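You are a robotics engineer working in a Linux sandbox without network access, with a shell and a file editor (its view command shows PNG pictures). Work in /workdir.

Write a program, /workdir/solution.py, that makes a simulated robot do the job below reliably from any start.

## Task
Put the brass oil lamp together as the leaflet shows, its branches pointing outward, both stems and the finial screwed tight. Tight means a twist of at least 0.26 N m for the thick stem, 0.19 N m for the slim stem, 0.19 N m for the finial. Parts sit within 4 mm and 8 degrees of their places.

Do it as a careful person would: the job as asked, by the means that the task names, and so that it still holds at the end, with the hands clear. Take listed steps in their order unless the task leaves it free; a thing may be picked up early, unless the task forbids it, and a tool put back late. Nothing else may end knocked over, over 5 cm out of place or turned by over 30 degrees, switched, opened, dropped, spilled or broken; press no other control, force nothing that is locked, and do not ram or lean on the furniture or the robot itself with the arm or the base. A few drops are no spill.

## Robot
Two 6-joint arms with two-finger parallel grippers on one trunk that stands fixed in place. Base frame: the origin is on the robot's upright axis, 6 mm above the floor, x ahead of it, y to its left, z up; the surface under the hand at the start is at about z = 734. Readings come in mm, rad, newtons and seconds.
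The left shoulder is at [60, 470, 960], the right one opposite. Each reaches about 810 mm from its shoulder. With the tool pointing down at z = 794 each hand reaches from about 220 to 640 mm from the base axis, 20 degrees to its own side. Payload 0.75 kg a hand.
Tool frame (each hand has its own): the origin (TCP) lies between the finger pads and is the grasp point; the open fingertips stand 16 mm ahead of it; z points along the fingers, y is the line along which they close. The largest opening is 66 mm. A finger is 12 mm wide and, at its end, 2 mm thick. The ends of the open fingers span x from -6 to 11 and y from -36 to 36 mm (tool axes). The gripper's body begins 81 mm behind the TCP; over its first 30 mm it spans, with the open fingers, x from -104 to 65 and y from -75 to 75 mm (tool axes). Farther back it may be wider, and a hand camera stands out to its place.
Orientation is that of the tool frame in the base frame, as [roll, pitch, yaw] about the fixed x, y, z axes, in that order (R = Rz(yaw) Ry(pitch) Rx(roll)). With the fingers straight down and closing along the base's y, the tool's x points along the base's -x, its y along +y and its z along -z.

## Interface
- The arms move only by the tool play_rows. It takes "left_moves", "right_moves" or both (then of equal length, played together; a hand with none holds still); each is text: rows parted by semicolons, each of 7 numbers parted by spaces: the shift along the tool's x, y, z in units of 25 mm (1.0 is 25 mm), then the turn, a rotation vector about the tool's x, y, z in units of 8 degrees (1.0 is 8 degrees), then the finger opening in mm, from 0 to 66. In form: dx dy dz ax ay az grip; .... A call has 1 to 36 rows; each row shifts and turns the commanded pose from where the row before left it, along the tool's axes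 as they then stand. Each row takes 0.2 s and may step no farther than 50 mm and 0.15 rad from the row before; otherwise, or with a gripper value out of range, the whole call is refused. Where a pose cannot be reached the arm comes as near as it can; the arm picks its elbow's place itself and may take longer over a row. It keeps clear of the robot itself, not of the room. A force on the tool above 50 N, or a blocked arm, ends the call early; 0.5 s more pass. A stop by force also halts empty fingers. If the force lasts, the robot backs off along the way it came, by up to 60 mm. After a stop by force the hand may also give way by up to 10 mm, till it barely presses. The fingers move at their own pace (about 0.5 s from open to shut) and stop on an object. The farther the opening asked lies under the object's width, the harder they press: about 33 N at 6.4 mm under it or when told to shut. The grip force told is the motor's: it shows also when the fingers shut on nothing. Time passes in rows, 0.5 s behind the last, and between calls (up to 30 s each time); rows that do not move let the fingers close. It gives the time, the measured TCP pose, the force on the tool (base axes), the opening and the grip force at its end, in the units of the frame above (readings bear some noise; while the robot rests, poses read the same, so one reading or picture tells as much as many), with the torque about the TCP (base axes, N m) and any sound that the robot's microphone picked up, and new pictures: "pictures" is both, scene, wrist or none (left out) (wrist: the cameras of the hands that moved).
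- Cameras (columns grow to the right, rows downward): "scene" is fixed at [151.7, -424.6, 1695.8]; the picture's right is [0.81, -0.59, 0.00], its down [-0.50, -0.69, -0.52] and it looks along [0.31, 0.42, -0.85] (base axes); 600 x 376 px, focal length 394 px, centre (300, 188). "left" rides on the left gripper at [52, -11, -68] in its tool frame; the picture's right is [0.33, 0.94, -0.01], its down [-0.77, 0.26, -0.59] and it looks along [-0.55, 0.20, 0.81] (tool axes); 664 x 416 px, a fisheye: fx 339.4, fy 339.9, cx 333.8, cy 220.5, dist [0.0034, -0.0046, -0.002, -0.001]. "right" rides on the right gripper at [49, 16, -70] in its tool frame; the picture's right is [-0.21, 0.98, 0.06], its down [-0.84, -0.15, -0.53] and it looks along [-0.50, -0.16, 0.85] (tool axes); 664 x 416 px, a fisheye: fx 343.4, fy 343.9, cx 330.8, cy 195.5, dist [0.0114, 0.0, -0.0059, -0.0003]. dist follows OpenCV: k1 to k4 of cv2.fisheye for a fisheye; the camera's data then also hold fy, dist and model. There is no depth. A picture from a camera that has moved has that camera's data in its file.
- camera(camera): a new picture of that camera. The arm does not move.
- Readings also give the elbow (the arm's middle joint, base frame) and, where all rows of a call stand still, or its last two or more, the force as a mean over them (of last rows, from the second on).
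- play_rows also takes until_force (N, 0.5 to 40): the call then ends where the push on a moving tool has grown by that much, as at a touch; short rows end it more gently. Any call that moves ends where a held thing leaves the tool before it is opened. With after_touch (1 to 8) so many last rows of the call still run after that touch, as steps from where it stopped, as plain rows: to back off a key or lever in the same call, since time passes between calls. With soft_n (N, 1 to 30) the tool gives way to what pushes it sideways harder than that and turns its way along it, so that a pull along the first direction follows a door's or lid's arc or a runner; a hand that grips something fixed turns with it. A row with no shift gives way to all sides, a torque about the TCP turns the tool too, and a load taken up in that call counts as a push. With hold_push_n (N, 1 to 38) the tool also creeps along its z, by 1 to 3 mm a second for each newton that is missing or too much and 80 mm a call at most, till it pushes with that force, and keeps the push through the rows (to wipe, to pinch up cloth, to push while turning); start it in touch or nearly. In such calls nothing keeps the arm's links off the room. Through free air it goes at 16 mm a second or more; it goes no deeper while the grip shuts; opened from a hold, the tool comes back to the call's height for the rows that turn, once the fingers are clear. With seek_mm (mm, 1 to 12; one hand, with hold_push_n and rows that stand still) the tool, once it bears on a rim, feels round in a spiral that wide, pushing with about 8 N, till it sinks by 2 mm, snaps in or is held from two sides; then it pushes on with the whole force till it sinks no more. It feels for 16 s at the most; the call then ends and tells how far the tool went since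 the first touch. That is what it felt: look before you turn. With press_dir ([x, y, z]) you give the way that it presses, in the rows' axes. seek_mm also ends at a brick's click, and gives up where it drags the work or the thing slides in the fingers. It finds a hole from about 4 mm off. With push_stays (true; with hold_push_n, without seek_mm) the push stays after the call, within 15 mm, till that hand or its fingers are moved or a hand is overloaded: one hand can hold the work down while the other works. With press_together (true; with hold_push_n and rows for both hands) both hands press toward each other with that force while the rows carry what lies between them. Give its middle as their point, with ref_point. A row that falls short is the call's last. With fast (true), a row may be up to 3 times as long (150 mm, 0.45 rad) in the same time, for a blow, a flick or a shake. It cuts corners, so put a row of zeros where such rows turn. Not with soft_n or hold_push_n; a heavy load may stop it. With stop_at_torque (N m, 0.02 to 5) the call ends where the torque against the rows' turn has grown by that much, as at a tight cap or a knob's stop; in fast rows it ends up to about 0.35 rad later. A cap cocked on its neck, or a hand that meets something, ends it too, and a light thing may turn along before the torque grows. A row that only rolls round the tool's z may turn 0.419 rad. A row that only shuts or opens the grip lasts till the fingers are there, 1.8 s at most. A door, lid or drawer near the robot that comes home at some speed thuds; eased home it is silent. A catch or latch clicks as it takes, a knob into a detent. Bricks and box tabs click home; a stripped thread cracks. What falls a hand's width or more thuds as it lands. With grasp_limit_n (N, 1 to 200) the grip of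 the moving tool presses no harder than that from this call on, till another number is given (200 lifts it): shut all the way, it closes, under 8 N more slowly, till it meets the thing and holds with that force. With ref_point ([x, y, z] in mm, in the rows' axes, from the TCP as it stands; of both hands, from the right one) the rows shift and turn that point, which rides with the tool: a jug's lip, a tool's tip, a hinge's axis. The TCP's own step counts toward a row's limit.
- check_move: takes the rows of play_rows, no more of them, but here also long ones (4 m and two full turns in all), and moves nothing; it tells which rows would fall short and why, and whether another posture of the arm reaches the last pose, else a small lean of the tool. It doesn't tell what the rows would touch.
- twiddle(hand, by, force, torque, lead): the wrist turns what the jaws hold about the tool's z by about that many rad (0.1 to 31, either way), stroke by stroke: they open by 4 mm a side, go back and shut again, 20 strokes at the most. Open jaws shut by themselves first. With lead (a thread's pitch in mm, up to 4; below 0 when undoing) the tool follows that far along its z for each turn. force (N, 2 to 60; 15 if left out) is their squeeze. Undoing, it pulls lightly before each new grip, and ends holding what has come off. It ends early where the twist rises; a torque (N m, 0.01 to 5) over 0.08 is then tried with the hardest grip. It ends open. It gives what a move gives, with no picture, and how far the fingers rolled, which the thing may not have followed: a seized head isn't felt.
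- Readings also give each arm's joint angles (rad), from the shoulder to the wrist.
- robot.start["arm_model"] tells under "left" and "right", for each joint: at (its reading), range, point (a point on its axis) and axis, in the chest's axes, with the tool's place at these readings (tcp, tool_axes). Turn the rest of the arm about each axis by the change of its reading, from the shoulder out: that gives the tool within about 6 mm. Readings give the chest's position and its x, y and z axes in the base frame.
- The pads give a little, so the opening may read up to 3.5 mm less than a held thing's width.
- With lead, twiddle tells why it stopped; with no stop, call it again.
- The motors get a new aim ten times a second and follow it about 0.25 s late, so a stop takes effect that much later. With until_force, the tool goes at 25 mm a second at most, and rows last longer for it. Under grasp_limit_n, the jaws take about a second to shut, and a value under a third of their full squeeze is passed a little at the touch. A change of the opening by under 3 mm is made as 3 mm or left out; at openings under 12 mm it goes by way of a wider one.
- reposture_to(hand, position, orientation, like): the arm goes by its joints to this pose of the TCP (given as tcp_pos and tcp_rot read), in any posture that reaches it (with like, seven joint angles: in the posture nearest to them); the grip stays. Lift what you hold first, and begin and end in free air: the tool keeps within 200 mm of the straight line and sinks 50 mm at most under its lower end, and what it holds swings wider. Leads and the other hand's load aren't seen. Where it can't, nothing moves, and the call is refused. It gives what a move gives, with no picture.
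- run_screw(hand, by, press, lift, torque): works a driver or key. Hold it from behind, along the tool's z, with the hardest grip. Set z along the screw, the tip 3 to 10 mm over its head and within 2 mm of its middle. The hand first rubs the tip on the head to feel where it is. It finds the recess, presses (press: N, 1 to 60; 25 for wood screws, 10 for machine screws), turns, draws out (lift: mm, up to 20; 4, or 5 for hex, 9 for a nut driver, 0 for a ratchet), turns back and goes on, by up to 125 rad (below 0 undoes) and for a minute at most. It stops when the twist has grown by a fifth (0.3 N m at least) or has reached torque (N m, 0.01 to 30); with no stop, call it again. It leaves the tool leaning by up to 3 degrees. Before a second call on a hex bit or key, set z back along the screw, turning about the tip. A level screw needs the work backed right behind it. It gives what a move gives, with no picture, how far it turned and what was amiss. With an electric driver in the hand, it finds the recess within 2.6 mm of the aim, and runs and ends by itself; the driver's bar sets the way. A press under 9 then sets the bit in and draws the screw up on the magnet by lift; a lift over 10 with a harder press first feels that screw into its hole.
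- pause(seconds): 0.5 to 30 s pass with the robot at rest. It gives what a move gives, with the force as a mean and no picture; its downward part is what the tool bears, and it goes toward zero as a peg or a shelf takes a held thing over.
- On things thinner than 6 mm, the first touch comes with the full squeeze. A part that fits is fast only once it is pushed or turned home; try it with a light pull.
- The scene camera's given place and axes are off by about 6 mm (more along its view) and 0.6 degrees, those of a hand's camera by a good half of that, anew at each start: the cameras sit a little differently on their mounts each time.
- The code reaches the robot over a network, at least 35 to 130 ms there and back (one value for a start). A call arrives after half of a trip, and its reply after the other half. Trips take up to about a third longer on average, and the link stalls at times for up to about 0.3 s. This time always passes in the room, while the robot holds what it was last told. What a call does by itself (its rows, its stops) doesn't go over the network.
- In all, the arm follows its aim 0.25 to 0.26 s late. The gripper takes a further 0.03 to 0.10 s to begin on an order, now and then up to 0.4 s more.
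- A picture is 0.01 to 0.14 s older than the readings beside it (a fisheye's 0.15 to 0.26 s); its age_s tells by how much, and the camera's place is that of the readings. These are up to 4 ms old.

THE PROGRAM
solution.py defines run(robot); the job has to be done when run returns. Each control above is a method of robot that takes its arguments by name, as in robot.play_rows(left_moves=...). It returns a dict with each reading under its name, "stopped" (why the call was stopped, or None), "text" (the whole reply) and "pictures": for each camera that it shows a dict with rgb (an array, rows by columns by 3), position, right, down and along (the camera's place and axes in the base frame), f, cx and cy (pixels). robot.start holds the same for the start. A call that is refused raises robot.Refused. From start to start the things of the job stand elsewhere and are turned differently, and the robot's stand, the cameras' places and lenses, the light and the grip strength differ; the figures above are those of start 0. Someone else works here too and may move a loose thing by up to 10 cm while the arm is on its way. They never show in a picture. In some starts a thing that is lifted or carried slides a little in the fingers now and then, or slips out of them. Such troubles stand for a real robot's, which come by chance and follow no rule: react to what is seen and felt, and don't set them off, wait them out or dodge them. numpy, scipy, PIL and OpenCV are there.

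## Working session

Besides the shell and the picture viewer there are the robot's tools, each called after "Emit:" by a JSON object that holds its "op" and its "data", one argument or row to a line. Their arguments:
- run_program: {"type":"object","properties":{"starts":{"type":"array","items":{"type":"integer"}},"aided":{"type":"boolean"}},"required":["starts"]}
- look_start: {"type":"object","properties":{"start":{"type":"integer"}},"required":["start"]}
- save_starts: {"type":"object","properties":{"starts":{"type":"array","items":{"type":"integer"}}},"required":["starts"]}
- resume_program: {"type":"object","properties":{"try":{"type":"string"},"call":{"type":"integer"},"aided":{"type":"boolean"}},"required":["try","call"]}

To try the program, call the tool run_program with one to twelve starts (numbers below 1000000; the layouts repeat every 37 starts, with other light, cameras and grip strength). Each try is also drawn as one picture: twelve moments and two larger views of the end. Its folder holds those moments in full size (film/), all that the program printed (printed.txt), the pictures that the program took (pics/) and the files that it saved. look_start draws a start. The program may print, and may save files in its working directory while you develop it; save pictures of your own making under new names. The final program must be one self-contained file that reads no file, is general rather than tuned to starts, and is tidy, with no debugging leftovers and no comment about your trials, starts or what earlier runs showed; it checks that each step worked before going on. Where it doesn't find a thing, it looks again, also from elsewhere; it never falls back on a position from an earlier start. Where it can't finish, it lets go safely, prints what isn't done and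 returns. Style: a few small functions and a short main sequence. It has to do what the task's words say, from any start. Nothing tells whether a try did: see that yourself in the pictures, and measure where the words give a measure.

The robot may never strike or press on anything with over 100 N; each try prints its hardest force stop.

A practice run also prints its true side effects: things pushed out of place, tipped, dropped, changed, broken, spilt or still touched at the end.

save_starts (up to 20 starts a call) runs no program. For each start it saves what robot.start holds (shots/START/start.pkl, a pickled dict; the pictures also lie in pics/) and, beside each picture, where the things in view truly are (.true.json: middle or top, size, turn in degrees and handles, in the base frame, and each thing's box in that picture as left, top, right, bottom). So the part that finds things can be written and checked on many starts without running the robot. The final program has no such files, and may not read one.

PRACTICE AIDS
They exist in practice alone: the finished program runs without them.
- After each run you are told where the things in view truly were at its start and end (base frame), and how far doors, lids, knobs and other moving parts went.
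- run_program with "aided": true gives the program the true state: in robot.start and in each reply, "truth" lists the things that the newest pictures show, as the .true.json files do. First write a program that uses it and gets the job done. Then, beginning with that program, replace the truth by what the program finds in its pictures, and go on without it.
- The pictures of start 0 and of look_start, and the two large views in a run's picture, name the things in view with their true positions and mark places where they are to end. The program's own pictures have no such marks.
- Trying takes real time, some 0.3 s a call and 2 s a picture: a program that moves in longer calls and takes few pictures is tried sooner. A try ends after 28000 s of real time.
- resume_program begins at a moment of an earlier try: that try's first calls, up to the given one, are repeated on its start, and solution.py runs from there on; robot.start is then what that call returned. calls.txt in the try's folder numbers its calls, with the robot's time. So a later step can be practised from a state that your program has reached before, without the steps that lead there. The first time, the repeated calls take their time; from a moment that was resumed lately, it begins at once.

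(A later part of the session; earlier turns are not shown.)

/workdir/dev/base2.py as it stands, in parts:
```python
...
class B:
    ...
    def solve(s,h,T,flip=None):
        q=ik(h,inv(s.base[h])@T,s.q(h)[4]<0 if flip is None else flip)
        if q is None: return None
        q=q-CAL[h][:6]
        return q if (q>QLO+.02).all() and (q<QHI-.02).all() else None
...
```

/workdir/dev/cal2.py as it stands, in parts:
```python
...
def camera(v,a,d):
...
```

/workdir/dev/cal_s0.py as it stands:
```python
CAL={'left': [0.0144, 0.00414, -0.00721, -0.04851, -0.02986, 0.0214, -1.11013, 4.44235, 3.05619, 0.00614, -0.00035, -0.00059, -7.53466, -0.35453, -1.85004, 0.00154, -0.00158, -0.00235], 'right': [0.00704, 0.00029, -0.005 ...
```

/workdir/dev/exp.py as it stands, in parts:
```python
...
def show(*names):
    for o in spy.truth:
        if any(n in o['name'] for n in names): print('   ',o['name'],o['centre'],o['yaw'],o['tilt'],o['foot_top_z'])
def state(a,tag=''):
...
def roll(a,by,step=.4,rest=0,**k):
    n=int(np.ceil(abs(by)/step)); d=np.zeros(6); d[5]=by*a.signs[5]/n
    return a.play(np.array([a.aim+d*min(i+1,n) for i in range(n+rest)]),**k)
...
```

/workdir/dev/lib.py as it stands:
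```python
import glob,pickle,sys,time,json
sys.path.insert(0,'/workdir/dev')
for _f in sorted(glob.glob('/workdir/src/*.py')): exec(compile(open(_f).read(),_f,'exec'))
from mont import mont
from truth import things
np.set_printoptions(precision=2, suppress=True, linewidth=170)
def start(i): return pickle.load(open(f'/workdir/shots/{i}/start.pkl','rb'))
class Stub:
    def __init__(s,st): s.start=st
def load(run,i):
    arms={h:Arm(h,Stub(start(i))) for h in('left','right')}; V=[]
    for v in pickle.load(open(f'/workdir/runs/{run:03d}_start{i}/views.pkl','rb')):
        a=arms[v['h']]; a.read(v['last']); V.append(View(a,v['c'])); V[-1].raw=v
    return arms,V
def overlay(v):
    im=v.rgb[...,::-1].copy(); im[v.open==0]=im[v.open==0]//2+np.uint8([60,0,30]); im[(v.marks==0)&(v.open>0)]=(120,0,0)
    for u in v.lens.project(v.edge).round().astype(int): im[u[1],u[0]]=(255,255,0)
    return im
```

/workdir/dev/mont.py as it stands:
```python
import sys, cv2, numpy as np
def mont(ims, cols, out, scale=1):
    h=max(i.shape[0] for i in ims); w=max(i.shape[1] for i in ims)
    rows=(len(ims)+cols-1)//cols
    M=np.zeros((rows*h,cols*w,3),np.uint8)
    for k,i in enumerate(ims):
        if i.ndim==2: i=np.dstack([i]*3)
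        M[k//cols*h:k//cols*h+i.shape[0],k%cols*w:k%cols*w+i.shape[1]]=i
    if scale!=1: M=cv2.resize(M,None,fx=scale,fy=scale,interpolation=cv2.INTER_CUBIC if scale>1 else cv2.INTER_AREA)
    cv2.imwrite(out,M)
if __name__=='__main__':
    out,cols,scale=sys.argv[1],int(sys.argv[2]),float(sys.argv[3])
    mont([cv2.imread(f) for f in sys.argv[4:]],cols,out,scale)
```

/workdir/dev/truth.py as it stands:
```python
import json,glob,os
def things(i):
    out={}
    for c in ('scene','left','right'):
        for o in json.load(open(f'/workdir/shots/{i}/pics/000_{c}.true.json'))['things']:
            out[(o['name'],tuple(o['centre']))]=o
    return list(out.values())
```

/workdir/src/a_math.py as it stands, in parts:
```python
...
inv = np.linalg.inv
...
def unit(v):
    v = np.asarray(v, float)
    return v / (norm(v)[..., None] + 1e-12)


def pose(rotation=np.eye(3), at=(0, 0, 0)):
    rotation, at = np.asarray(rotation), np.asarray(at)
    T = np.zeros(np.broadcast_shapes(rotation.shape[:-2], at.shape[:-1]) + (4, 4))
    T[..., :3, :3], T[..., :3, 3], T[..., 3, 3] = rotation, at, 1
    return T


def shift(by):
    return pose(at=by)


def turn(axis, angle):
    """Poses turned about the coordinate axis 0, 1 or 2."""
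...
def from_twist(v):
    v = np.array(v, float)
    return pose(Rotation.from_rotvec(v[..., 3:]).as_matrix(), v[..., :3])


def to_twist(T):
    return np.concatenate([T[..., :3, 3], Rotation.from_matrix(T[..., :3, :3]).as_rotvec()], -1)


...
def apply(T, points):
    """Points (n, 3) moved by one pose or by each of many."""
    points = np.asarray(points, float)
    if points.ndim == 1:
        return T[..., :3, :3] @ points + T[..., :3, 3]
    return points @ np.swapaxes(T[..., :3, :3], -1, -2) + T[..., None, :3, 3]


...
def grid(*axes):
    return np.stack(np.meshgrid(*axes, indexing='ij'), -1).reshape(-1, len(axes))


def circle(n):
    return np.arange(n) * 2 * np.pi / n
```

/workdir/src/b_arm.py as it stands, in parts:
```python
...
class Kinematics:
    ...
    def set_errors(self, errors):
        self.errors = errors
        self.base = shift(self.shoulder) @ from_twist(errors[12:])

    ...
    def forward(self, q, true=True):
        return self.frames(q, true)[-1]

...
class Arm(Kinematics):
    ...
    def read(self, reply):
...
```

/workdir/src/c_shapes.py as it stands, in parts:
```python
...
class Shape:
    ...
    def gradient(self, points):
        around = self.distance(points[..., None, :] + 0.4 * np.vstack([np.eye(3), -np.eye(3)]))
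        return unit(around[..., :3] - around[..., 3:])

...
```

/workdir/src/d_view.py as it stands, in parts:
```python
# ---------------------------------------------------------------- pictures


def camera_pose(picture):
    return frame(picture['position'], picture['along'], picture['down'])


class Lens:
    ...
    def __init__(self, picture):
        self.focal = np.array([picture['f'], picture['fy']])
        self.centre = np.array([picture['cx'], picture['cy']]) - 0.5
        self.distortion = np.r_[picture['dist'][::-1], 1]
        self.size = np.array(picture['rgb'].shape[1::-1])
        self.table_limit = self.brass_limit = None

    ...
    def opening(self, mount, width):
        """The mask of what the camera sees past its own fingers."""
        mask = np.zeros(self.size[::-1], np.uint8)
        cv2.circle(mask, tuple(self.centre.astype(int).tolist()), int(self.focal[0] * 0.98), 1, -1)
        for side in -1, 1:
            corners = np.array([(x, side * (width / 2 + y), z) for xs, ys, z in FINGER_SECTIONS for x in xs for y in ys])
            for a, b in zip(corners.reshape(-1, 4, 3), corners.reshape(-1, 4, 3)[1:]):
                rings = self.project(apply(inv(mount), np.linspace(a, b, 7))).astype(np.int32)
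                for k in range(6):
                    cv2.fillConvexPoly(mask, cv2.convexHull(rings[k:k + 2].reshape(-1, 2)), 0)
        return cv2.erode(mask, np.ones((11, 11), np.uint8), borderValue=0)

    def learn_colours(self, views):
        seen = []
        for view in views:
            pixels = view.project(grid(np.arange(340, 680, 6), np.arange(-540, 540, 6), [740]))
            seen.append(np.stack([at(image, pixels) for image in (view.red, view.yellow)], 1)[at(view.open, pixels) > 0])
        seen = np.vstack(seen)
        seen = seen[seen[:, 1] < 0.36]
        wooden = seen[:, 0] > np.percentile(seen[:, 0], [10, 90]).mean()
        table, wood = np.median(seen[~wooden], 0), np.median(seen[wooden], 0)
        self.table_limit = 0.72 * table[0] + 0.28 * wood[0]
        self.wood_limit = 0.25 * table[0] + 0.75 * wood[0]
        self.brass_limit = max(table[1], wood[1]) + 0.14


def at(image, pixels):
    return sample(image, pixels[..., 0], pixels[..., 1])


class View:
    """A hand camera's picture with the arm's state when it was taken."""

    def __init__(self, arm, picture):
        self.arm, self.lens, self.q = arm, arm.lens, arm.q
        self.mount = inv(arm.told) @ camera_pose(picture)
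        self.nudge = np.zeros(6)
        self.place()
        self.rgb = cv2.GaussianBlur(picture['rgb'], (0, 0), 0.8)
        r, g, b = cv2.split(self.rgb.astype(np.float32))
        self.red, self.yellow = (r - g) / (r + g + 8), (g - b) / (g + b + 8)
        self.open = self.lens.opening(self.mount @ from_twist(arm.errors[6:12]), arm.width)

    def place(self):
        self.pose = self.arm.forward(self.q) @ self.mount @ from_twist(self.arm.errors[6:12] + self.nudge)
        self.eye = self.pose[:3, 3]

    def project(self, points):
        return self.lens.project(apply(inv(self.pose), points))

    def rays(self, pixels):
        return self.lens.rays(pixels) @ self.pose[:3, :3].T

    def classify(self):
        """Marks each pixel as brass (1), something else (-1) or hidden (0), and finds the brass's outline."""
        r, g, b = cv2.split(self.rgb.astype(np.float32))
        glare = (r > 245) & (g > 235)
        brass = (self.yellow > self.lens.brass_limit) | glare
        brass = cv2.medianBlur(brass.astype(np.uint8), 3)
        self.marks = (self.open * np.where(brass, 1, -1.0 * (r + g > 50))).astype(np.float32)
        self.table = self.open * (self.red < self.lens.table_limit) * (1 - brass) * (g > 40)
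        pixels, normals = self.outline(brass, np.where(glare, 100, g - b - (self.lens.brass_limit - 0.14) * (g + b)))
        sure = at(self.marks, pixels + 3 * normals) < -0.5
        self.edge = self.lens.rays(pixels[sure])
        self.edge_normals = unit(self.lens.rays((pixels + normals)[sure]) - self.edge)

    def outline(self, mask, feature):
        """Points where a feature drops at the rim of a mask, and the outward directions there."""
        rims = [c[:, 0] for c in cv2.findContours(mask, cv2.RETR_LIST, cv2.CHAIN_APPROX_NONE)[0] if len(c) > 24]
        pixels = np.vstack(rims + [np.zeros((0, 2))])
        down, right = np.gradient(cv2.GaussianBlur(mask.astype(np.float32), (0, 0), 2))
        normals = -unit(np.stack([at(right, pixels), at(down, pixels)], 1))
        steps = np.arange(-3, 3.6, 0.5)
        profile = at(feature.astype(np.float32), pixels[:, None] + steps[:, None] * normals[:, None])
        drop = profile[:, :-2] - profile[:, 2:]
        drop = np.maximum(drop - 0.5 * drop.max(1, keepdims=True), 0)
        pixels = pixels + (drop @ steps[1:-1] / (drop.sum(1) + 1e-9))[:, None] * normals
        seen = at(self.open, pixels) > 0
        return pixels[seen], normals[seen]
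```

View /workdir/tmp/m.png

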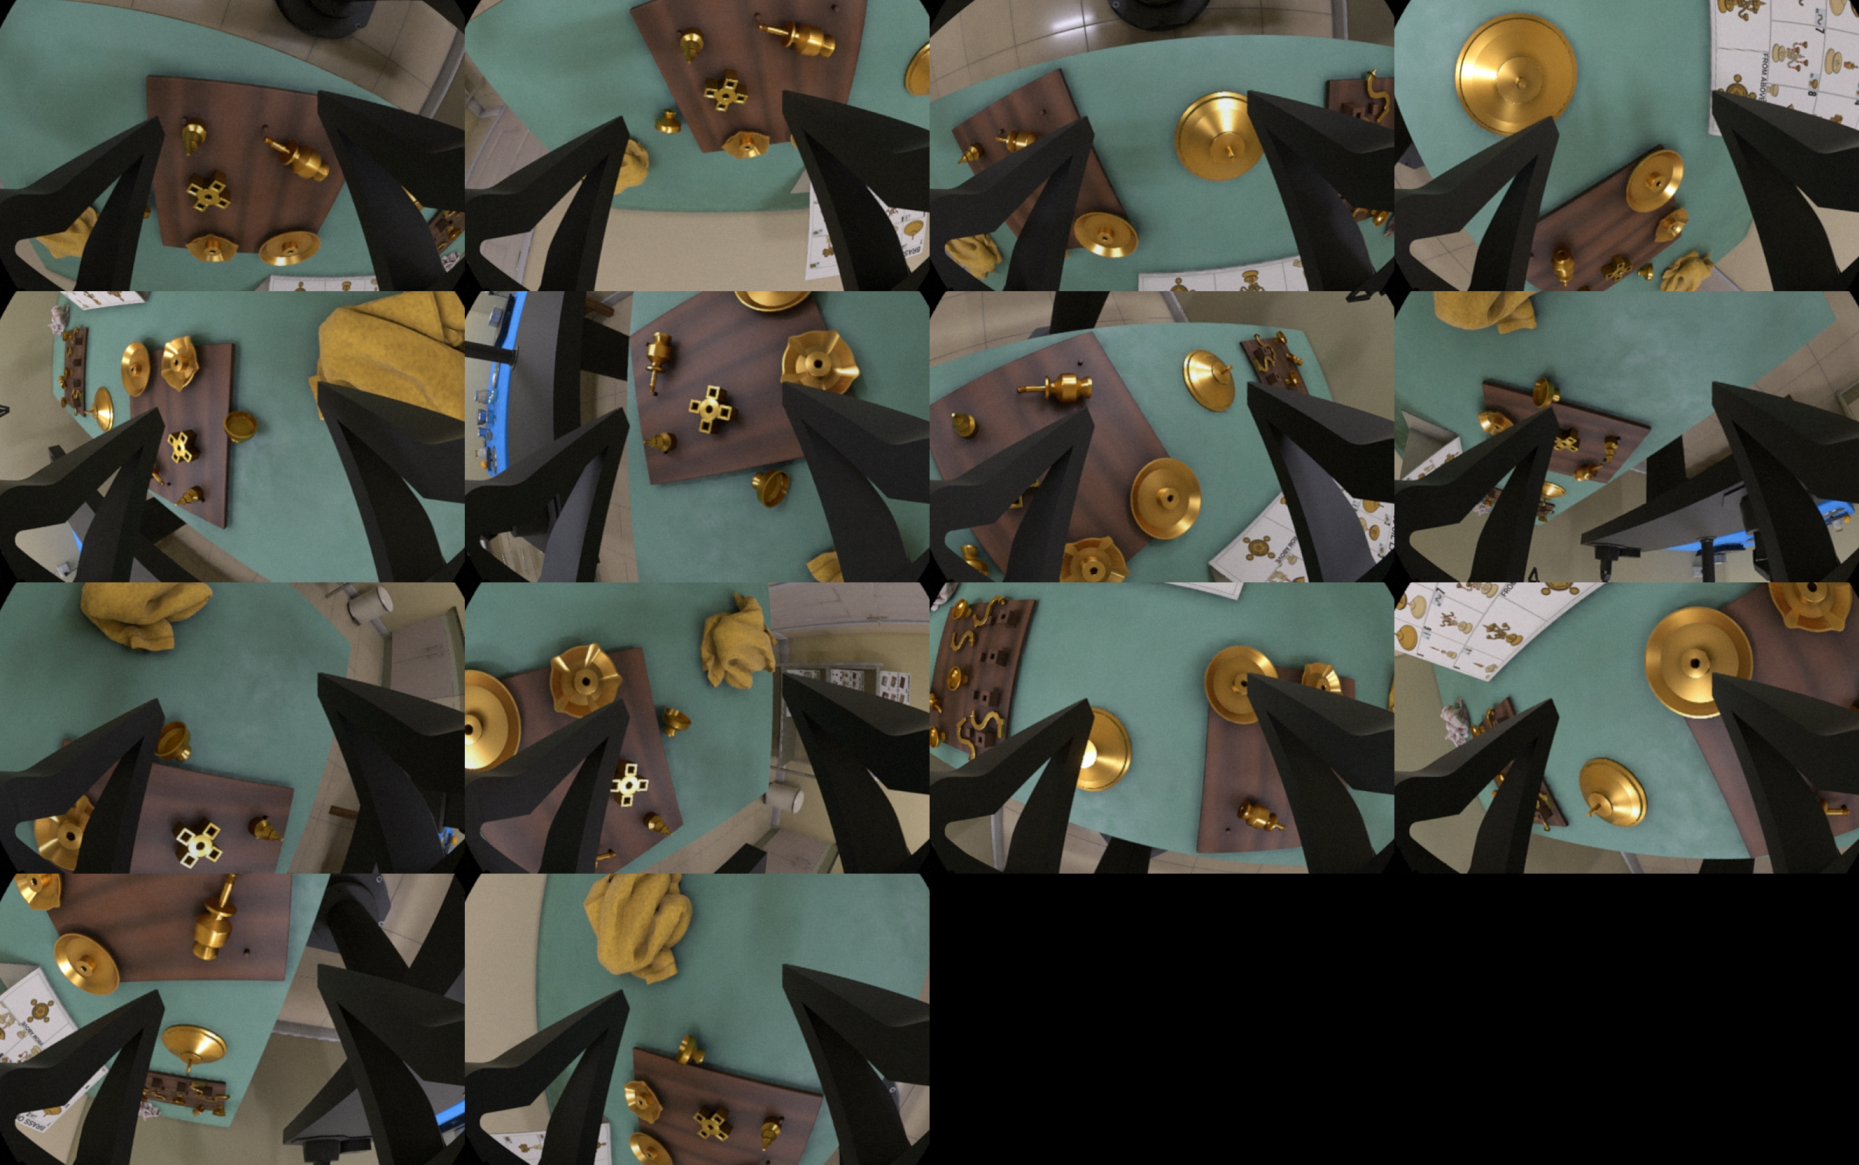

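```bash
cd /workdir && python3 - <<'E'
s=open('src/d_view.py').read()
a=s.index('class View:')
s=s[:a]+'''class View:
    """A hand camera's picture with the arm's state when it was taken."""

    def __init__(self, arm, picture):
        self.arm, self.lens, self.q, self.width = arm, arm.lens, arm.q, arm.width
        self.told_mount = inv(arm.told) @ camera_pose(picture)
        self.rgb = cv2.GaussianBlur(picture['rgb'], (0, 0), 0.8)
        self.place()

    def place(self):
        mount = self.told_mount @ from_twist(self.arm.errors[6:12])
        self.tool = self.arm.forward(self.q)
        self.pose = self.tool @ mount
        self.eye = self.pose[:3, 3]
        self.open = self.lens.opening(mount, self.width)

    def project(self, points):
        return self.lens.project(apply(inv(self.pose), points))

    def hues(self):
        r, g, b = cv2.split(self.rgb.astype(np.float32))
        return np.dstack([(r - g) / (r + g + 8), (g - b) / np.minimum(g + b + 8, 280)])

    def classify(self):
        """Marks pixels as brass (1), something else (-1) or hidden (0), and traces the brass and the table."""
        r, g, b = cv2.split(self.rgb.astype(np.float32))
        red, yellow = cv2.split(self.hues())
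        glare, lit = (r > 228) & (g > 195), r + g > 50
        brass = cv2.medianBlur(((yellow > self.lens.dull + 0.14) | glare).astype(np.uint8), 3)
        table = cv2.medianBlur(((red < self.lens.table_red) & lit).astype(np.uint8), 5) * (1 - brass)
        self.marks = (self.open * np.where(brass, 1, -1.0 * lit)).astype(np.float32)
        self.table, self.wood = self.open * table, self.open * (red > self.lens.wood_red) * (1 - brass)
        self.brass_rim = self.outline(brass, np.where(glare, 100, g - b - self.lens.dull * (g + b)), self.marks < 0)
        self.table_rim = self.outline(table, g - r, self.wood)

    def outline(self, mask, feature, outside):
        """Rays (camera frame) to where a feature drops at a mask's rim, and the outward directions there."""
        rims = [c[:, 0] for c in cv2.findContours(mask, cv2.RETR_LIST, cv2.CHAIN_APPROX_NONE)[0] if len(c) > 24]
        pixels = np.vstack(rims + [np.zeros((0, 2))])
        down, right = np.gradient(cv2.GaussianBlur(mask.astype(np.float32), (0, 0), 2))
        normals = -unit(np.stack([at(right, pixels), at(down, pixels)], 1))
        steps = np.arange(-3, 3.6, 0.5)
        profile = at(feature.astype(np.float32), pixels[:, None] + steps[:, None] * normals[:, None])
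        drop = profile[:, :-2] - profile[:, 2:]
        drop = np.maximum(drop - 0.5 * drop.max(1, keepdims=True), 0)
        pixels = pixels + (drop @ steps[1:-1] / (drop.sum(1) + 1e-9))[:, None] * normals
        sure = (at(self.open, pixels - 2 * normals) > 0) & (at(outside.astype(np.uint8), pixels + 3 * normals) > 0)
        rays = self.lens.rays(pixels[sure])
        return rays, unit(self.lens.rays((pixels + normals)[sure]) - rays)
'''
a=s.index('    def learn_colours'); b=s.index('def at(')
s=s[:a]+'''    def learn_colours(self, views):
        seen = []
        for view in views:
            pixels = view.project(grid(np.arange(340, 680, 6), np.arange(-540, 540, 6), [ROUGH_HEIGHT]))
            seen.append(at(view.hues(), pixels)[at(view.open, pixels) > 0])
        seen = np.vstack(seen)
        seen = seen[seen[:, 1] < 0.36]
        wooden = seen[:, 0] > np.percentile(seen[:, 0], [10, 90]).mean()
        table, wood = np.median(seen[~wooden], 0), np.median(seen[wooden], 0)
        self.table_red, self.wood_red = np.interp([0.28, 0.55], [0, 1], [table[0], wood[0]])
        self.dull = max(table[1], wood[1])


'''+s[b:]
s=s.replace("self.table_limit = self.brass_limit = None","self.table_red = self.wood_red = self.dull = None").replace("self.focal[0] * 0.98","self.focal[0] * 1.0")
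s=s.replace("pictures\n\n\n","pictures\n\nROUGH_HEIGHT = 740\n\n\n",1)
open('src/d_view.py','w').write(s)
E
cat > src/e_calibrate.py <<'E'
# ---------------------------------------------------------------- calibration on the boards' edges

BOARD = np.array([150, 135, 12])
BOARD_CORNERS = BOARD * [(1, 1, 0), (-1, 1, 0), (-1, -1, 0), (1, -1, 0)]
ERROR_SPREAD = np.repeat([0.04, 3, 6, 0.006, 4, 0.003], [6, 2, 1, 3, 3, 3])
VIEW_SPREAD = np.repeat([0.55, 0.001], 3)
MAP_X, MAP_Y = np.arange(150, 900, 5), np.arange(-850, 850, 5)


def from_above(views, layer, height):
    """For each cell of the map, how many views show it in a layer of theirs."""
    cells = grid(MAP_X, MAP_Y, [height])
    counts = sum(at(getattr(view, layer), view.project(cells)) > 0 for view in views)
    return counts.reshape(len(MAP_X), -1).astype(np.float32)


def spot_board(views, side):
    wood, table = (from_above(views, layer, ROUGH_HEIGHT + 8) for layer in ('wood', 'table'))
    votes = (wood - table) / (from_above(views, 'open', ROUGH_HEIGHT + 8) + 2)
    cells, found = grid(*[np.arange(-240, 241, 5)] * 2, [0]), []
    for yaw in np.arange(-0.6, 0.61, 0.06):
        beyond = (np.abs(apply(turn(2, -yaw), cells)) - BOARD)[:, :2].max(1).reshape(97, 97)
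        score = cv2.filter2D(votes, -1, (beyond < 0) * 1.5 - (beyond < 40) * 0.5, borderType=cv2.BORDER_CONSTANT)
        i, j = np.unravel_index((score * (MAP_Y * side > 100)).argmax(), score.shape)
        found.append((score[i, j], MAP_X[i], MAP_Y[j], yaw))
    return max(found)[1:]


def board_poses(bench):
    return np.array([shift([x, y, bench[0]]) @ turn(2, yaw) for x, y, yaw in bench[2:].reshape(2, 3)])


def board_rims(bench, camera):
    """Directions (camera frame) to both ends of each line on which a board stands out against the table."""
    corners = apply(board_poses(bench), bench[1] * BOARD_CORNERS)
    a, b = corners.reshape(8, 3), np.roll(corners, -1, 1).reshape(8, 3)
    lift = np.outer(np.cross(b - a, camera[:3, 3] - a)[:, 2] > 0, bench[1] * BOARD[2] * Z)
    return unit(apply(inv(camera), a + lift)), unit(apply(inv(camera), b + lift))


def loosen(slopes, misses, weights):
    """One view's normal equations, allowing for its camera (the first six unknowns) being a little off."""
    weighted = slopes.T * weights
    matrix, vector = weighted @ slopes, weighted @ misses
    gain = matrix[:, :6] @ inv(matrix[:6, :6] + np.diag(VIEW_SPREAD ** -2.0))
    return matrix - gain @ matrix[:6], vector - gain @ vector[:6]


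def rim_equations(view, camera, bench, blur):
    rays, inward = view.table_rim
    planes = lambda d: unit(np.cross(*board_rims(bench + d[6:], camera @ from_twist(d[:6]))))
    (a, b), normals = board_rims(bench, camera), planes(np.zeros(14))
    fits = (rays @ np.cross(normals, a).T > 0) & (rays @ np.cross(b, normals).T > 0) & (inward @ normals.T < -0.85)
    misses = np.where(fits, rays @ normals.T, 9)
    line = np.abs(misses).argmin(1)
    misses = misses[np.arange(len(line)), line]
    changes = np.array([planes(d) - normals for d in np.eye(14) * 1e-5]) / 1e-5
    weights = np.maximum(1 - (misses / (3 * blur)) ** 2, 0) ** 2
    return *loosen(np.einsum('ni,pni->np', rays, changes[:, line]), misses, weights / blur ** 2), weights.sum()


def calibrate(arms, views):
    """Fits both arms' errors together with the bench: table height, scale and each board's x, y and yaw."""
    own = [[view for view in views if view.arm is arm] for arm in arms]
    first = np.r_[np.zeros(36), ROUGH_HEIGHT, 1, spot_board(own[0], 1), spot_board(own[1], -1)]
    prior = np.r_[ERROR_SPREAD, ERROR_SPREAD, 20, 0.05, [50, 50, 0.2] * 2] ** -2.0
    values = first.copy()
    for blur in np.r_[np.geomspace(0.08, 0.004, 12), [0.004] * 2]:
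        matrix, vector, matched = np.diag(prior), prior * (values - first), 0
        for k, arm in enumerate(arms):
            cameras = []
            for change in np.vstack([np.eye(18) * 1e-5, np.zeros(18)]):
                arm.set_errors(values[18 * k:18 * k + 18] + change)
                mounts = np.array([view.told_mount for view in own[k]]) @ from_twist(arm.errors[6:12])
                cameras.append(arm.forward(np.array([view.q for view in own[k]])) @ mounts)
            for view, moved in zip(own[k], np.swapaxes(cameras, 0, 1)):
                chain = np.zeros((14, 44))
                chain[:6, 18 * k:18 * k + 18], chain[6:, 36:] = to_twist(inv(moved[-1]) @ moved[:-1]).T / 1e-5, np.eye(8)
                part, pull, count = rim_equations(view, moved[-1], values[36:], blur)
                matrix, vector, matched = matrix + chain.T @ part @ chain, vector + chain.T @ pull, matched + count
        values = values - np.linalg.solve(matrix, vector)
    for arm, errors in zip(arms, values[:36].reshape(2, 18)):
        arm.set_errors(errors)
    return values[36:], matched / (1 + sum(len(view.table_rim[0]) for view in views))
E
cat >> dev/lib.py <<'E'
def overlay(v):
    im=v.rgb[...,::-1].copy(); im[v.open==0]=im[v.open==0]//2+np.uint8([60,0,30]); im[(v.marks==0)&(v.open>0)]=(120,0,0)
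    for u in v.lens.project(v.brass_rim[0]).round().astype(int): im[u[1],u[0]]=(255,255,0)
    for u in v.lens.project(v.table_rim[0]).round().astype(int): im[u[1],u[0]]=(255,0,255)
    return im
def prep(run,i):
    arms,V=load(run,i); A=[arms['left'],arms['right']]
    for a in A: a.lens.learn_colours([v for v in V if v.arm is a])
    for v in V: v.classify()
    bench,share=calibrate(A,V)
    for v in V: v.place(); v.classify()
    return A,V,bench,share
E
cat > tmp/a.py <<'E'
import sys; sys.path.insert(0,'dev')
from lib import *
from cal_s0 import CAL
for i in (0,1,4,5,9,12):
    t=time.time(); A,V,bench,share=prep(20,i)
    print(i,'%.1fs'%(time.time()-t),bench*[1,1,1,1,57.3,1,1,57.3],'s %.4f'%bench[1],'share %.2f'%share)
    for a in A: print('   ',a.errors*np.repeat([1e3,1,1e3,1,1e3],[6,3,3,3,3]))
    if i==0:
        for h in CAL: print(' old',np.array(CAL[h])*np.repeat([1e3,1,1e3,1,1e3],[6,3,3,3,3]))
    T={}
    for v in V:
        for o in v.raw['truth']: T[o['name']]=o
    for n,o in T.items():
        if 'board' in n or 'foot' in n: print('     ',n,o['centre'],o['size'],o['yaw'],o['foot_top_z'])
E
python3 tmp/a.py
```

```text
0 1.9s [ 736.27    1.04  446.8   380.15   -2.73  503.03 -251.71    4.89] s 1.0377 share 0.53
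    [ 18.36   4.25  -9.65 -49.7  -28.95  18.28  -1.15   4.18   2.23   5.95  -0.04   0.04  -0.28  -1.74  -0.12   0.6   -0.77  -0.1 ]
    [  3.77  -0.37  -8.64 -34.41 -10.87  28.94   0.4    0.38   9.15   1.75   1.33   1.44   0.09   1.75   0.26  -2.78   3.77   0.02]
 old [ 14.4    4.14  -7.21 -48.51 -29.86  21.4   -1.11   4.44   3.06   6.14  -0.35  -0.59  -7.53  -0.35  -1.85   1.54  -1.58  -2.35]
 old [  7.04   0.29  -5.17 -33.5  -11.17  30.32  -0.12   0.85   9.86   0.52   4.25   2.64  -3.     1.77  -2.36  -3.16   0.01   1.13]
      lamp foot [482.0, 23.0, 766.0] [136.0, 136.0, 64.0] -68.0 [734.0, 798.0]
      stem board [439.0, 381.0, 746.0] [283.0, 314.0, 22.0] -92.0 [734.0, 757.0]
      branch board [498.0, -249.0, 755.0] [283.0, 314.0, 42.0] -85.0 [735.0, 776.0]
1 2.0s [ 746.31    1.05  499.94  276.99   -7.03  488.12 -341.28   -9.34] s 1.0507 share 0.51
    [ 21.17   1.07  -7.62 -57.11  10.3  -30.99   1.12  -1.89   9.92   1.99   0.93   1.28  -0.34  -0.98   0.27   3.12   4.2   -0.12]
    [-14.98  -1.84  -4.46  14.8   44.94   9.48   1.22   1.11   0.77   1.69  -0.81  -0.44   0.45   0.88  -0.52  -0.38   3.41  -0.08]
      lamp foot [564.0, -11.0, 777.0] [138.0, 138.0, 65.0] 11.0 [745.0, 810.0]
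      stem board [501.0, 277.0, 756.0] [287.0, 319.0, 22.0] -97.0 [745.0, 767.0]
      branch board [493.0, -339.0, 766.0] [287.0, 319.0, 42.0] -99.0 [745.0, 787.0]
4 1.9s [ 738.53    1.02  570.86  323.88   -3.62  483.43 -291.55    4.43] s 1.0185 share 0.48
    [ -4.09  -1.99   0.86  30.77 -30.8   -3.87   2.41   1.78  -1.7   -2.19  -5.13  -4.64  -0.11   0.96   0.16  -0.4    2.     0.02]
    [ -4.21   1.13  -6.05 -11.24  14.25 -39.88   0.23  -1.39   9.64   1.27  -1.54  -2.15   0.05  -0.85  -0.1    1.9    3.19  -0.02]
      lamp foot [464.0, 30.0, 769.0] [134.0, 134.0, 63.0] 153.0 [737.0, 800.0]
      branch board [566.0, 328.0, 758.0] [278.0, 309.0, 41.0] -93.0 [737.0, 778.0]
      stem board [483.0, -287.0, 748.0] [278.0, 309.0, 22.0] -85.0 [737.0, 759.0]
5 2.0s [ 739.61    1.04  434.47  328.89   10.99  494.79 -334.94    4.36] s 1.0449 share 0.52
    [-13.22  -6.8   -9.37  61.8    0.76  17.09   3.26   5.99   7.11   1.17   0.69  -0.77   0.02   2.97   0.07  -3.52  10.75   0.07]
    [-5.7   2.55 -1.22 -7.08 28.   23.54  3.44  2.04  2.24  7.07 -1.42 -0.71  0.15 -2.74 -0.06  1.65 -1.46 -0.03]
      lamp foot [514.0, -37.0, 770.0] [137.0, 137.0, 64.0] 32.0 [738.0, 803.0]
      branch board [433.0, 332.0, 759.0] [285.0, 316.0, 42.0] 101.0 [738.0, 780.0]
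      stem board [498.0, -329.0, 749.0] [285.0, 316.0, 22.0] 95.0 [738.0, 760.0]
9 2.0s [ 747.36    1.    548.78  165.84    5.    521.01 -424.55    5.95] s 0.9976 share 0.52
    [-13.53  -4.25  -4.72  19.45  39.78  45.05   1.34   2.06  -0.83  -8.01   4.15   2.29   0.28   1.21   0.51  -2.22   7.75   0.08]
    [  2.46   6.04  -1.16  15.95  -1.73 -70.74   0.18  -4.12  -1.61  -1.09  -0.06  -2.26  -0.22  -1.29  -0.8    2.28  -6.88   0.01]
      lamp foot [623.0, -134.0, 777.0] [131.0, 131.0, 62.0] -43.0 [746.0, 807.0]
      branch board [521.0, -428.0, 766.0] [272.0, 303.0, 40.0] -84.0 [746.0, 786.0]
      stem board [553.0, 162.0, 756.0] [272.0, 303.0, 21.0] -85.0 [746.0, 767.0]
12 2.0s [ 734.17    0.93  476.1   340.14   -2.2   428.92 -290.09   -6.24] s 0.9321 share 0.50
    [-39.98   7.14 -19.84 114.47  28.87  29.67   1.18   2.24   6.18  -0.49   4.69   2.72   0.5    3.45  -1.    -8.56   3.14   0.22]
    [  5.92   3.86   0.76 -18.8  -12.05  88.91   0.68  -1.99   3.99   1.34  -2.15   0.73  -0.37  -3.26   1.23   0.64  -1.27   0.03]
      lamp foot [375.0, 68.0, 762.0] [123.0, 123.0, 58.0] 180.0 [733.0, 790.0]
      stem board [475.0, 342.0, 743.0] [255.0, 283.0, 20.0] -92.0 [733.0, 753.0]
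      branch board [427.0, -286.0, 752.0] [255.0, 283.0, 38.0] -96.0 [733.0, 771.0]
```

```bash
cd /workdir && cat > tmp/a.py <<'E'
import sys; sys.path.insert(0,'dev')
from lib import *
A,V,bench,share=prep(20,5)
ims=[]
for k in (4,5,7,9,18,19):
    v=V[k]; im=overlay(v)
    a,b=board_rims(bench,v.pose)
    for p,q in zip(a,b):
        for u in v.lens.project(np.linspace(p,q,30)): cv2.circle(im,tuple(u.round().astype(int).tolist()),1,(0,255,0),-1)
    ims.append(im)
mont(ims,3,'tmp/m.png',1)
E
python3 tmp/a.py
```

```text
(no output)
```

View /workdir/tmp/m.png

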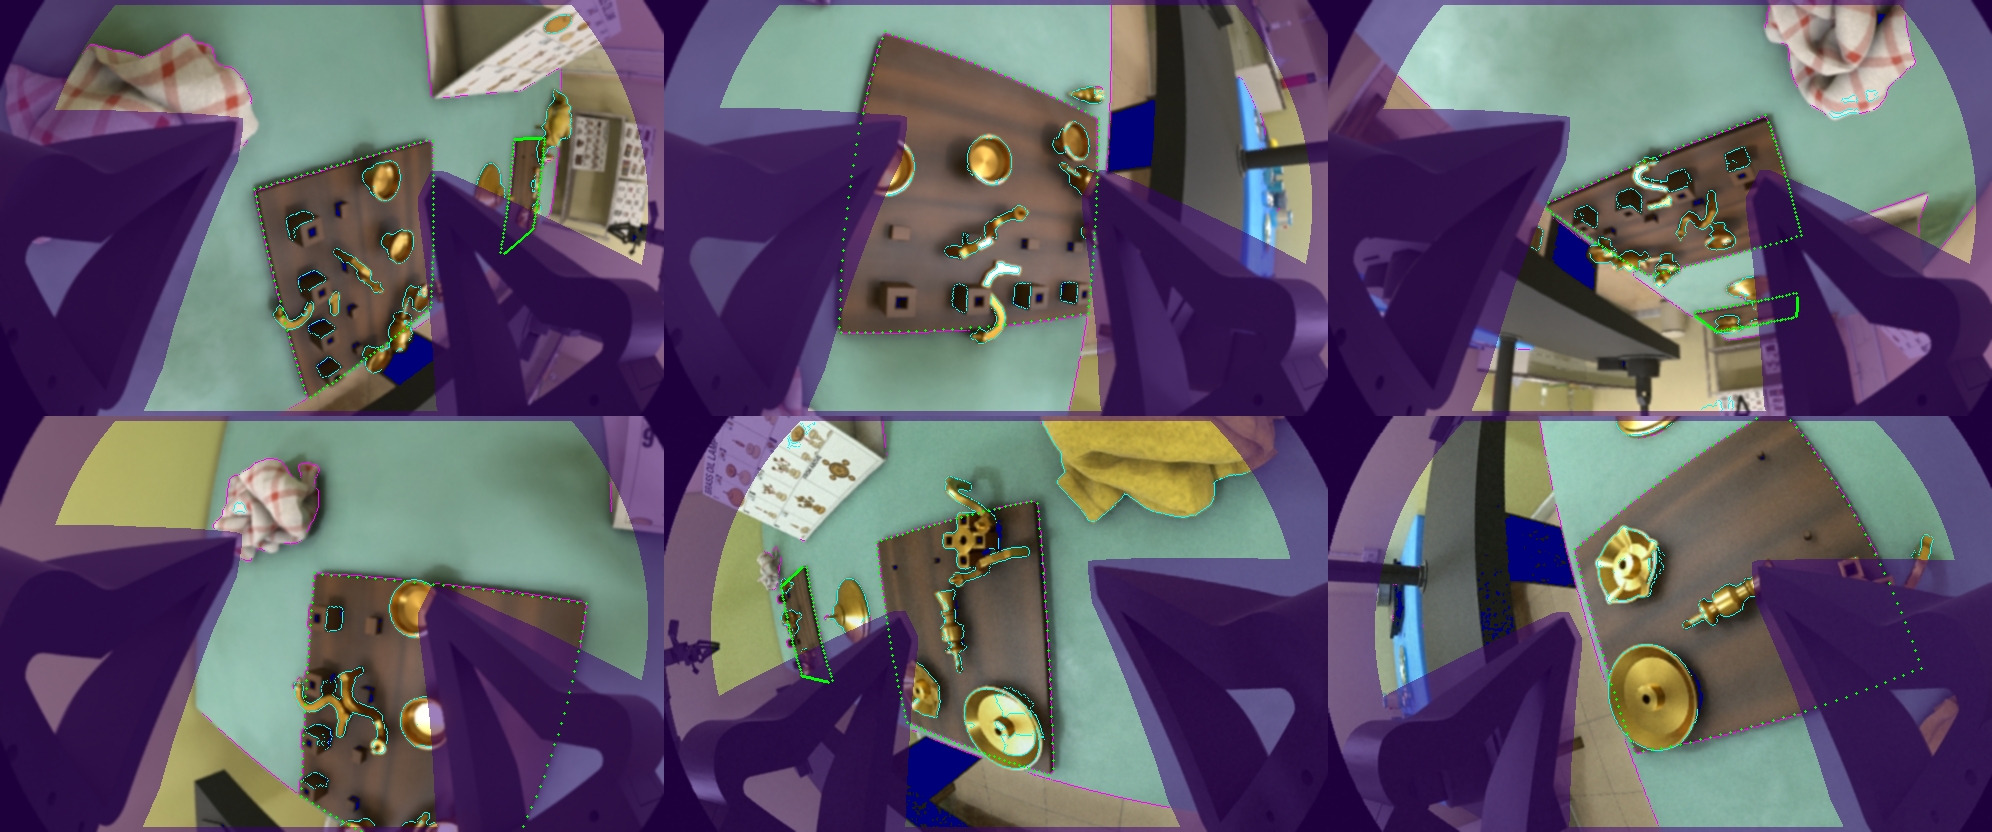

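```bash
cd /workdir && cat >> dev/lib.py <<'E'
def cached(run,i):
    import os
    f=f'/workdir/tmp/cal_{run}_{i}.pkl'
    if not os.path.exists(f):
        A,V,bench,share=prep(run,i); pickle.dump(([a.errors for a in A],bench),open(f,'wb')); return A,V,bench
    E,bench=pickle.load(open(f,'rb')); arms,V=load(run,i); A=[arms['left'],arms['right']]
    for a,e in zip(A,E): a.lens.learn_colours([v for v in V if v.arm is a]); a.set_errors(e)
    for v in V: v.place(); v.classify()
    return A,V,bench
E
cat > tmp/a.py <<'E'
import sys; sys.path.insert(0,'dev')
from lib import *
ims=[]
for i in (0,1,4,5,9,12):
  A,V,bench=cached(20,i)
  for a in A:
    H=np.zeros((200,256)); C=np.zeros((200,256,3))
    for v in V:
        if v.arm is not a: continue
        m=np.zeros(v.open.shape,np.uint8)
        for B in board_poses(bench):
            c=apply(B,BOARD_CORNERS*bench[1]*[1,1.2,1]); P=np.vstack([np.linspace(p,q,20) for p,q in zip(c,np.roll(c,-1,0))])
            if (apply(inv(v.pose),P)[:,2]>0).all(): cv2.fillPoly(m,[v.project(P).astype(np.int32)],1)
        px=v.rgb[(m*v.open)>0].astype(int)
        ij=(199-np.clip(px[:,1]-px[:,2]+30,0,199),px[:,1]); np.add.at(H,ij,1); np.add.at(C,ij,px)
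    im=cv2.applyColorMap(np.clip(np.log1p(H)*35,0,255).astype(np.uint8),cv2.COLORMAP_JET)
    k=a.lens.dull+.14
    for g in range(0,256,2):
        d=min(k*(2*g+8)/(1+k),k*280); im[199-int(d+30),g]=255
    cv2.putText(im,f'{i}{a.name[0]} {a.lens.dull:.2f}',(2,12),0,.45,(255,255,255)); ims.append(im)
mont(ims,4,'tmp/m.png',1.7)
E
python3 tmp/a.py
```

```text
(no output)
```

View /workdir/tmp/m.png

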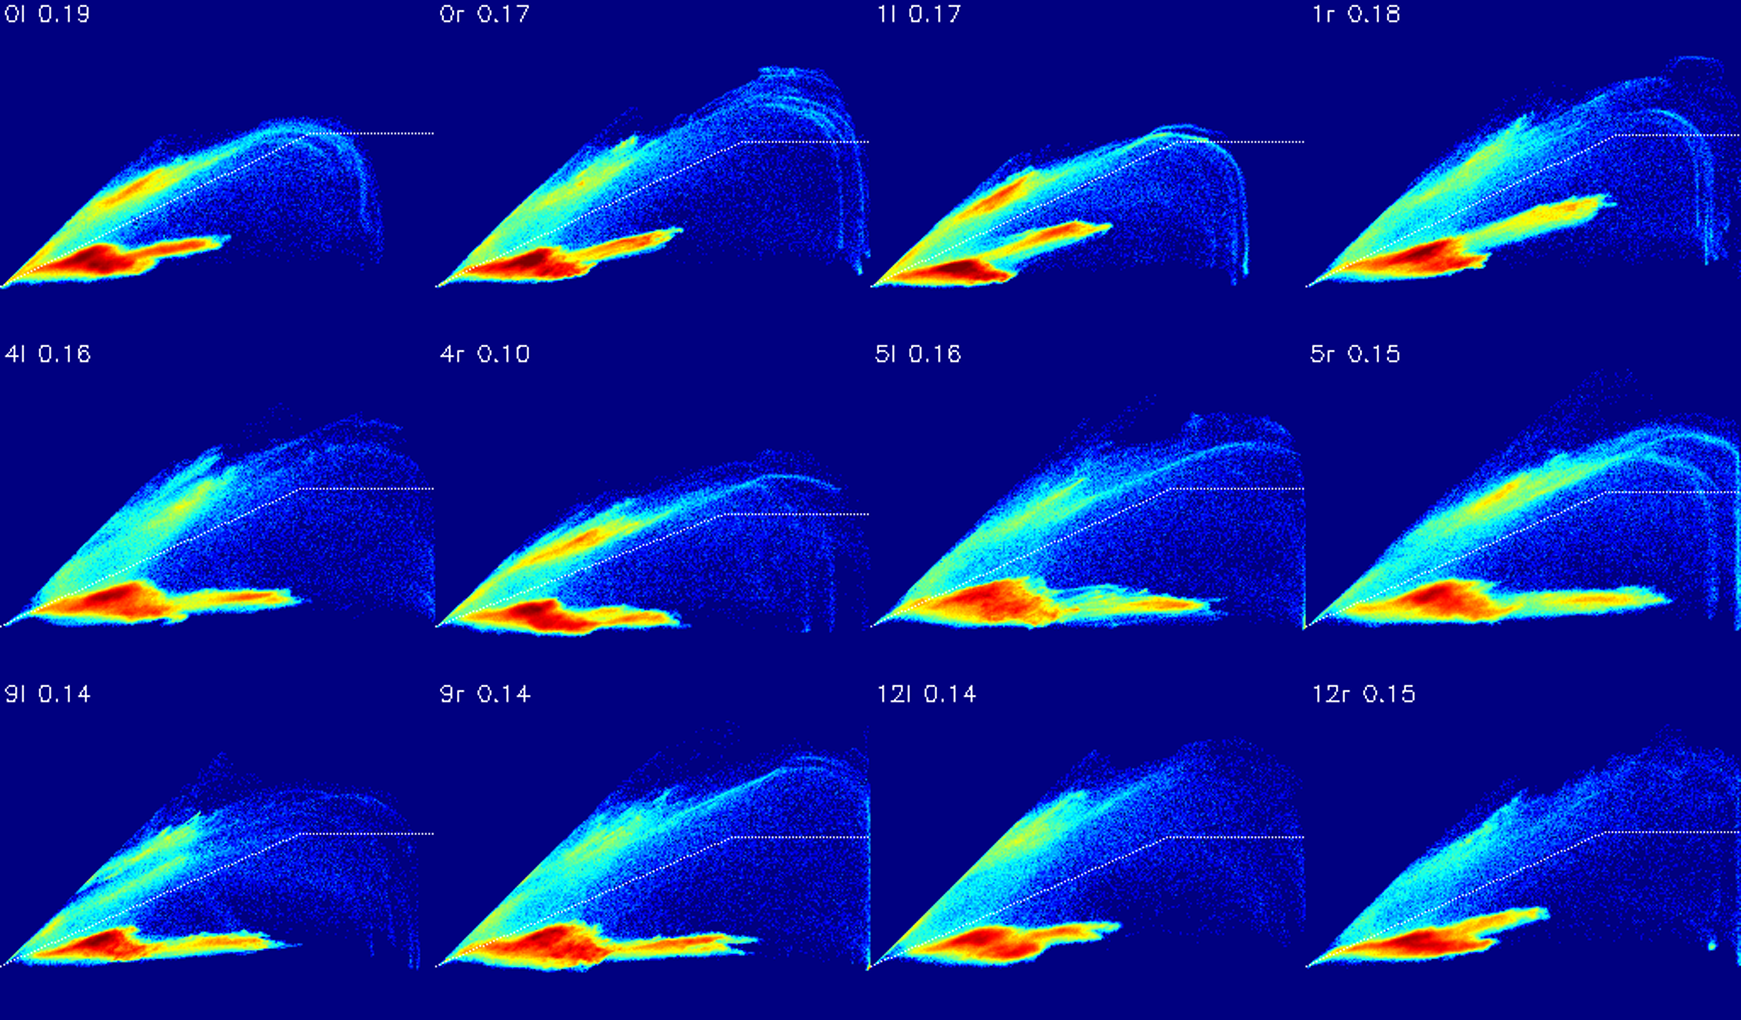

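```bash
cd /workdir && cat > tmp/a.py <<'E'
import sys; sys.path.insert(0,'dev')
from lib import *
A,V,bench=cached(20,5)
ims=[]
for k,(x,y) in ((5,(220,45)),(5,(185,325)),(9,(320,165)),(9,(580,195)),(7,(435,125)),(4,(262,192))):
    v=V[k]; im=v.raw['c']['rgb'][...,::-1]; S=8; r=30
    im=cv2.resize(im[y-r:y+r,x-r:x+r],None,fx=S,fy=S,interpolation=cv2.INTER_NEAREST); im=np.clip(im*1.5,0,255).astype(np.uint8)
    for u in v.lens.project(v.table_rim[0]): cv2.circle(im,tuple(((u-[x-r,y-r]+.5)*S).round().astype(int).tolist()),1,(255,0,255),-1)
    ims.append(im)
mont(ims,3,'tmp/m.png',1)
E
python3 tmp/a.py
```

```text
(no output)
```

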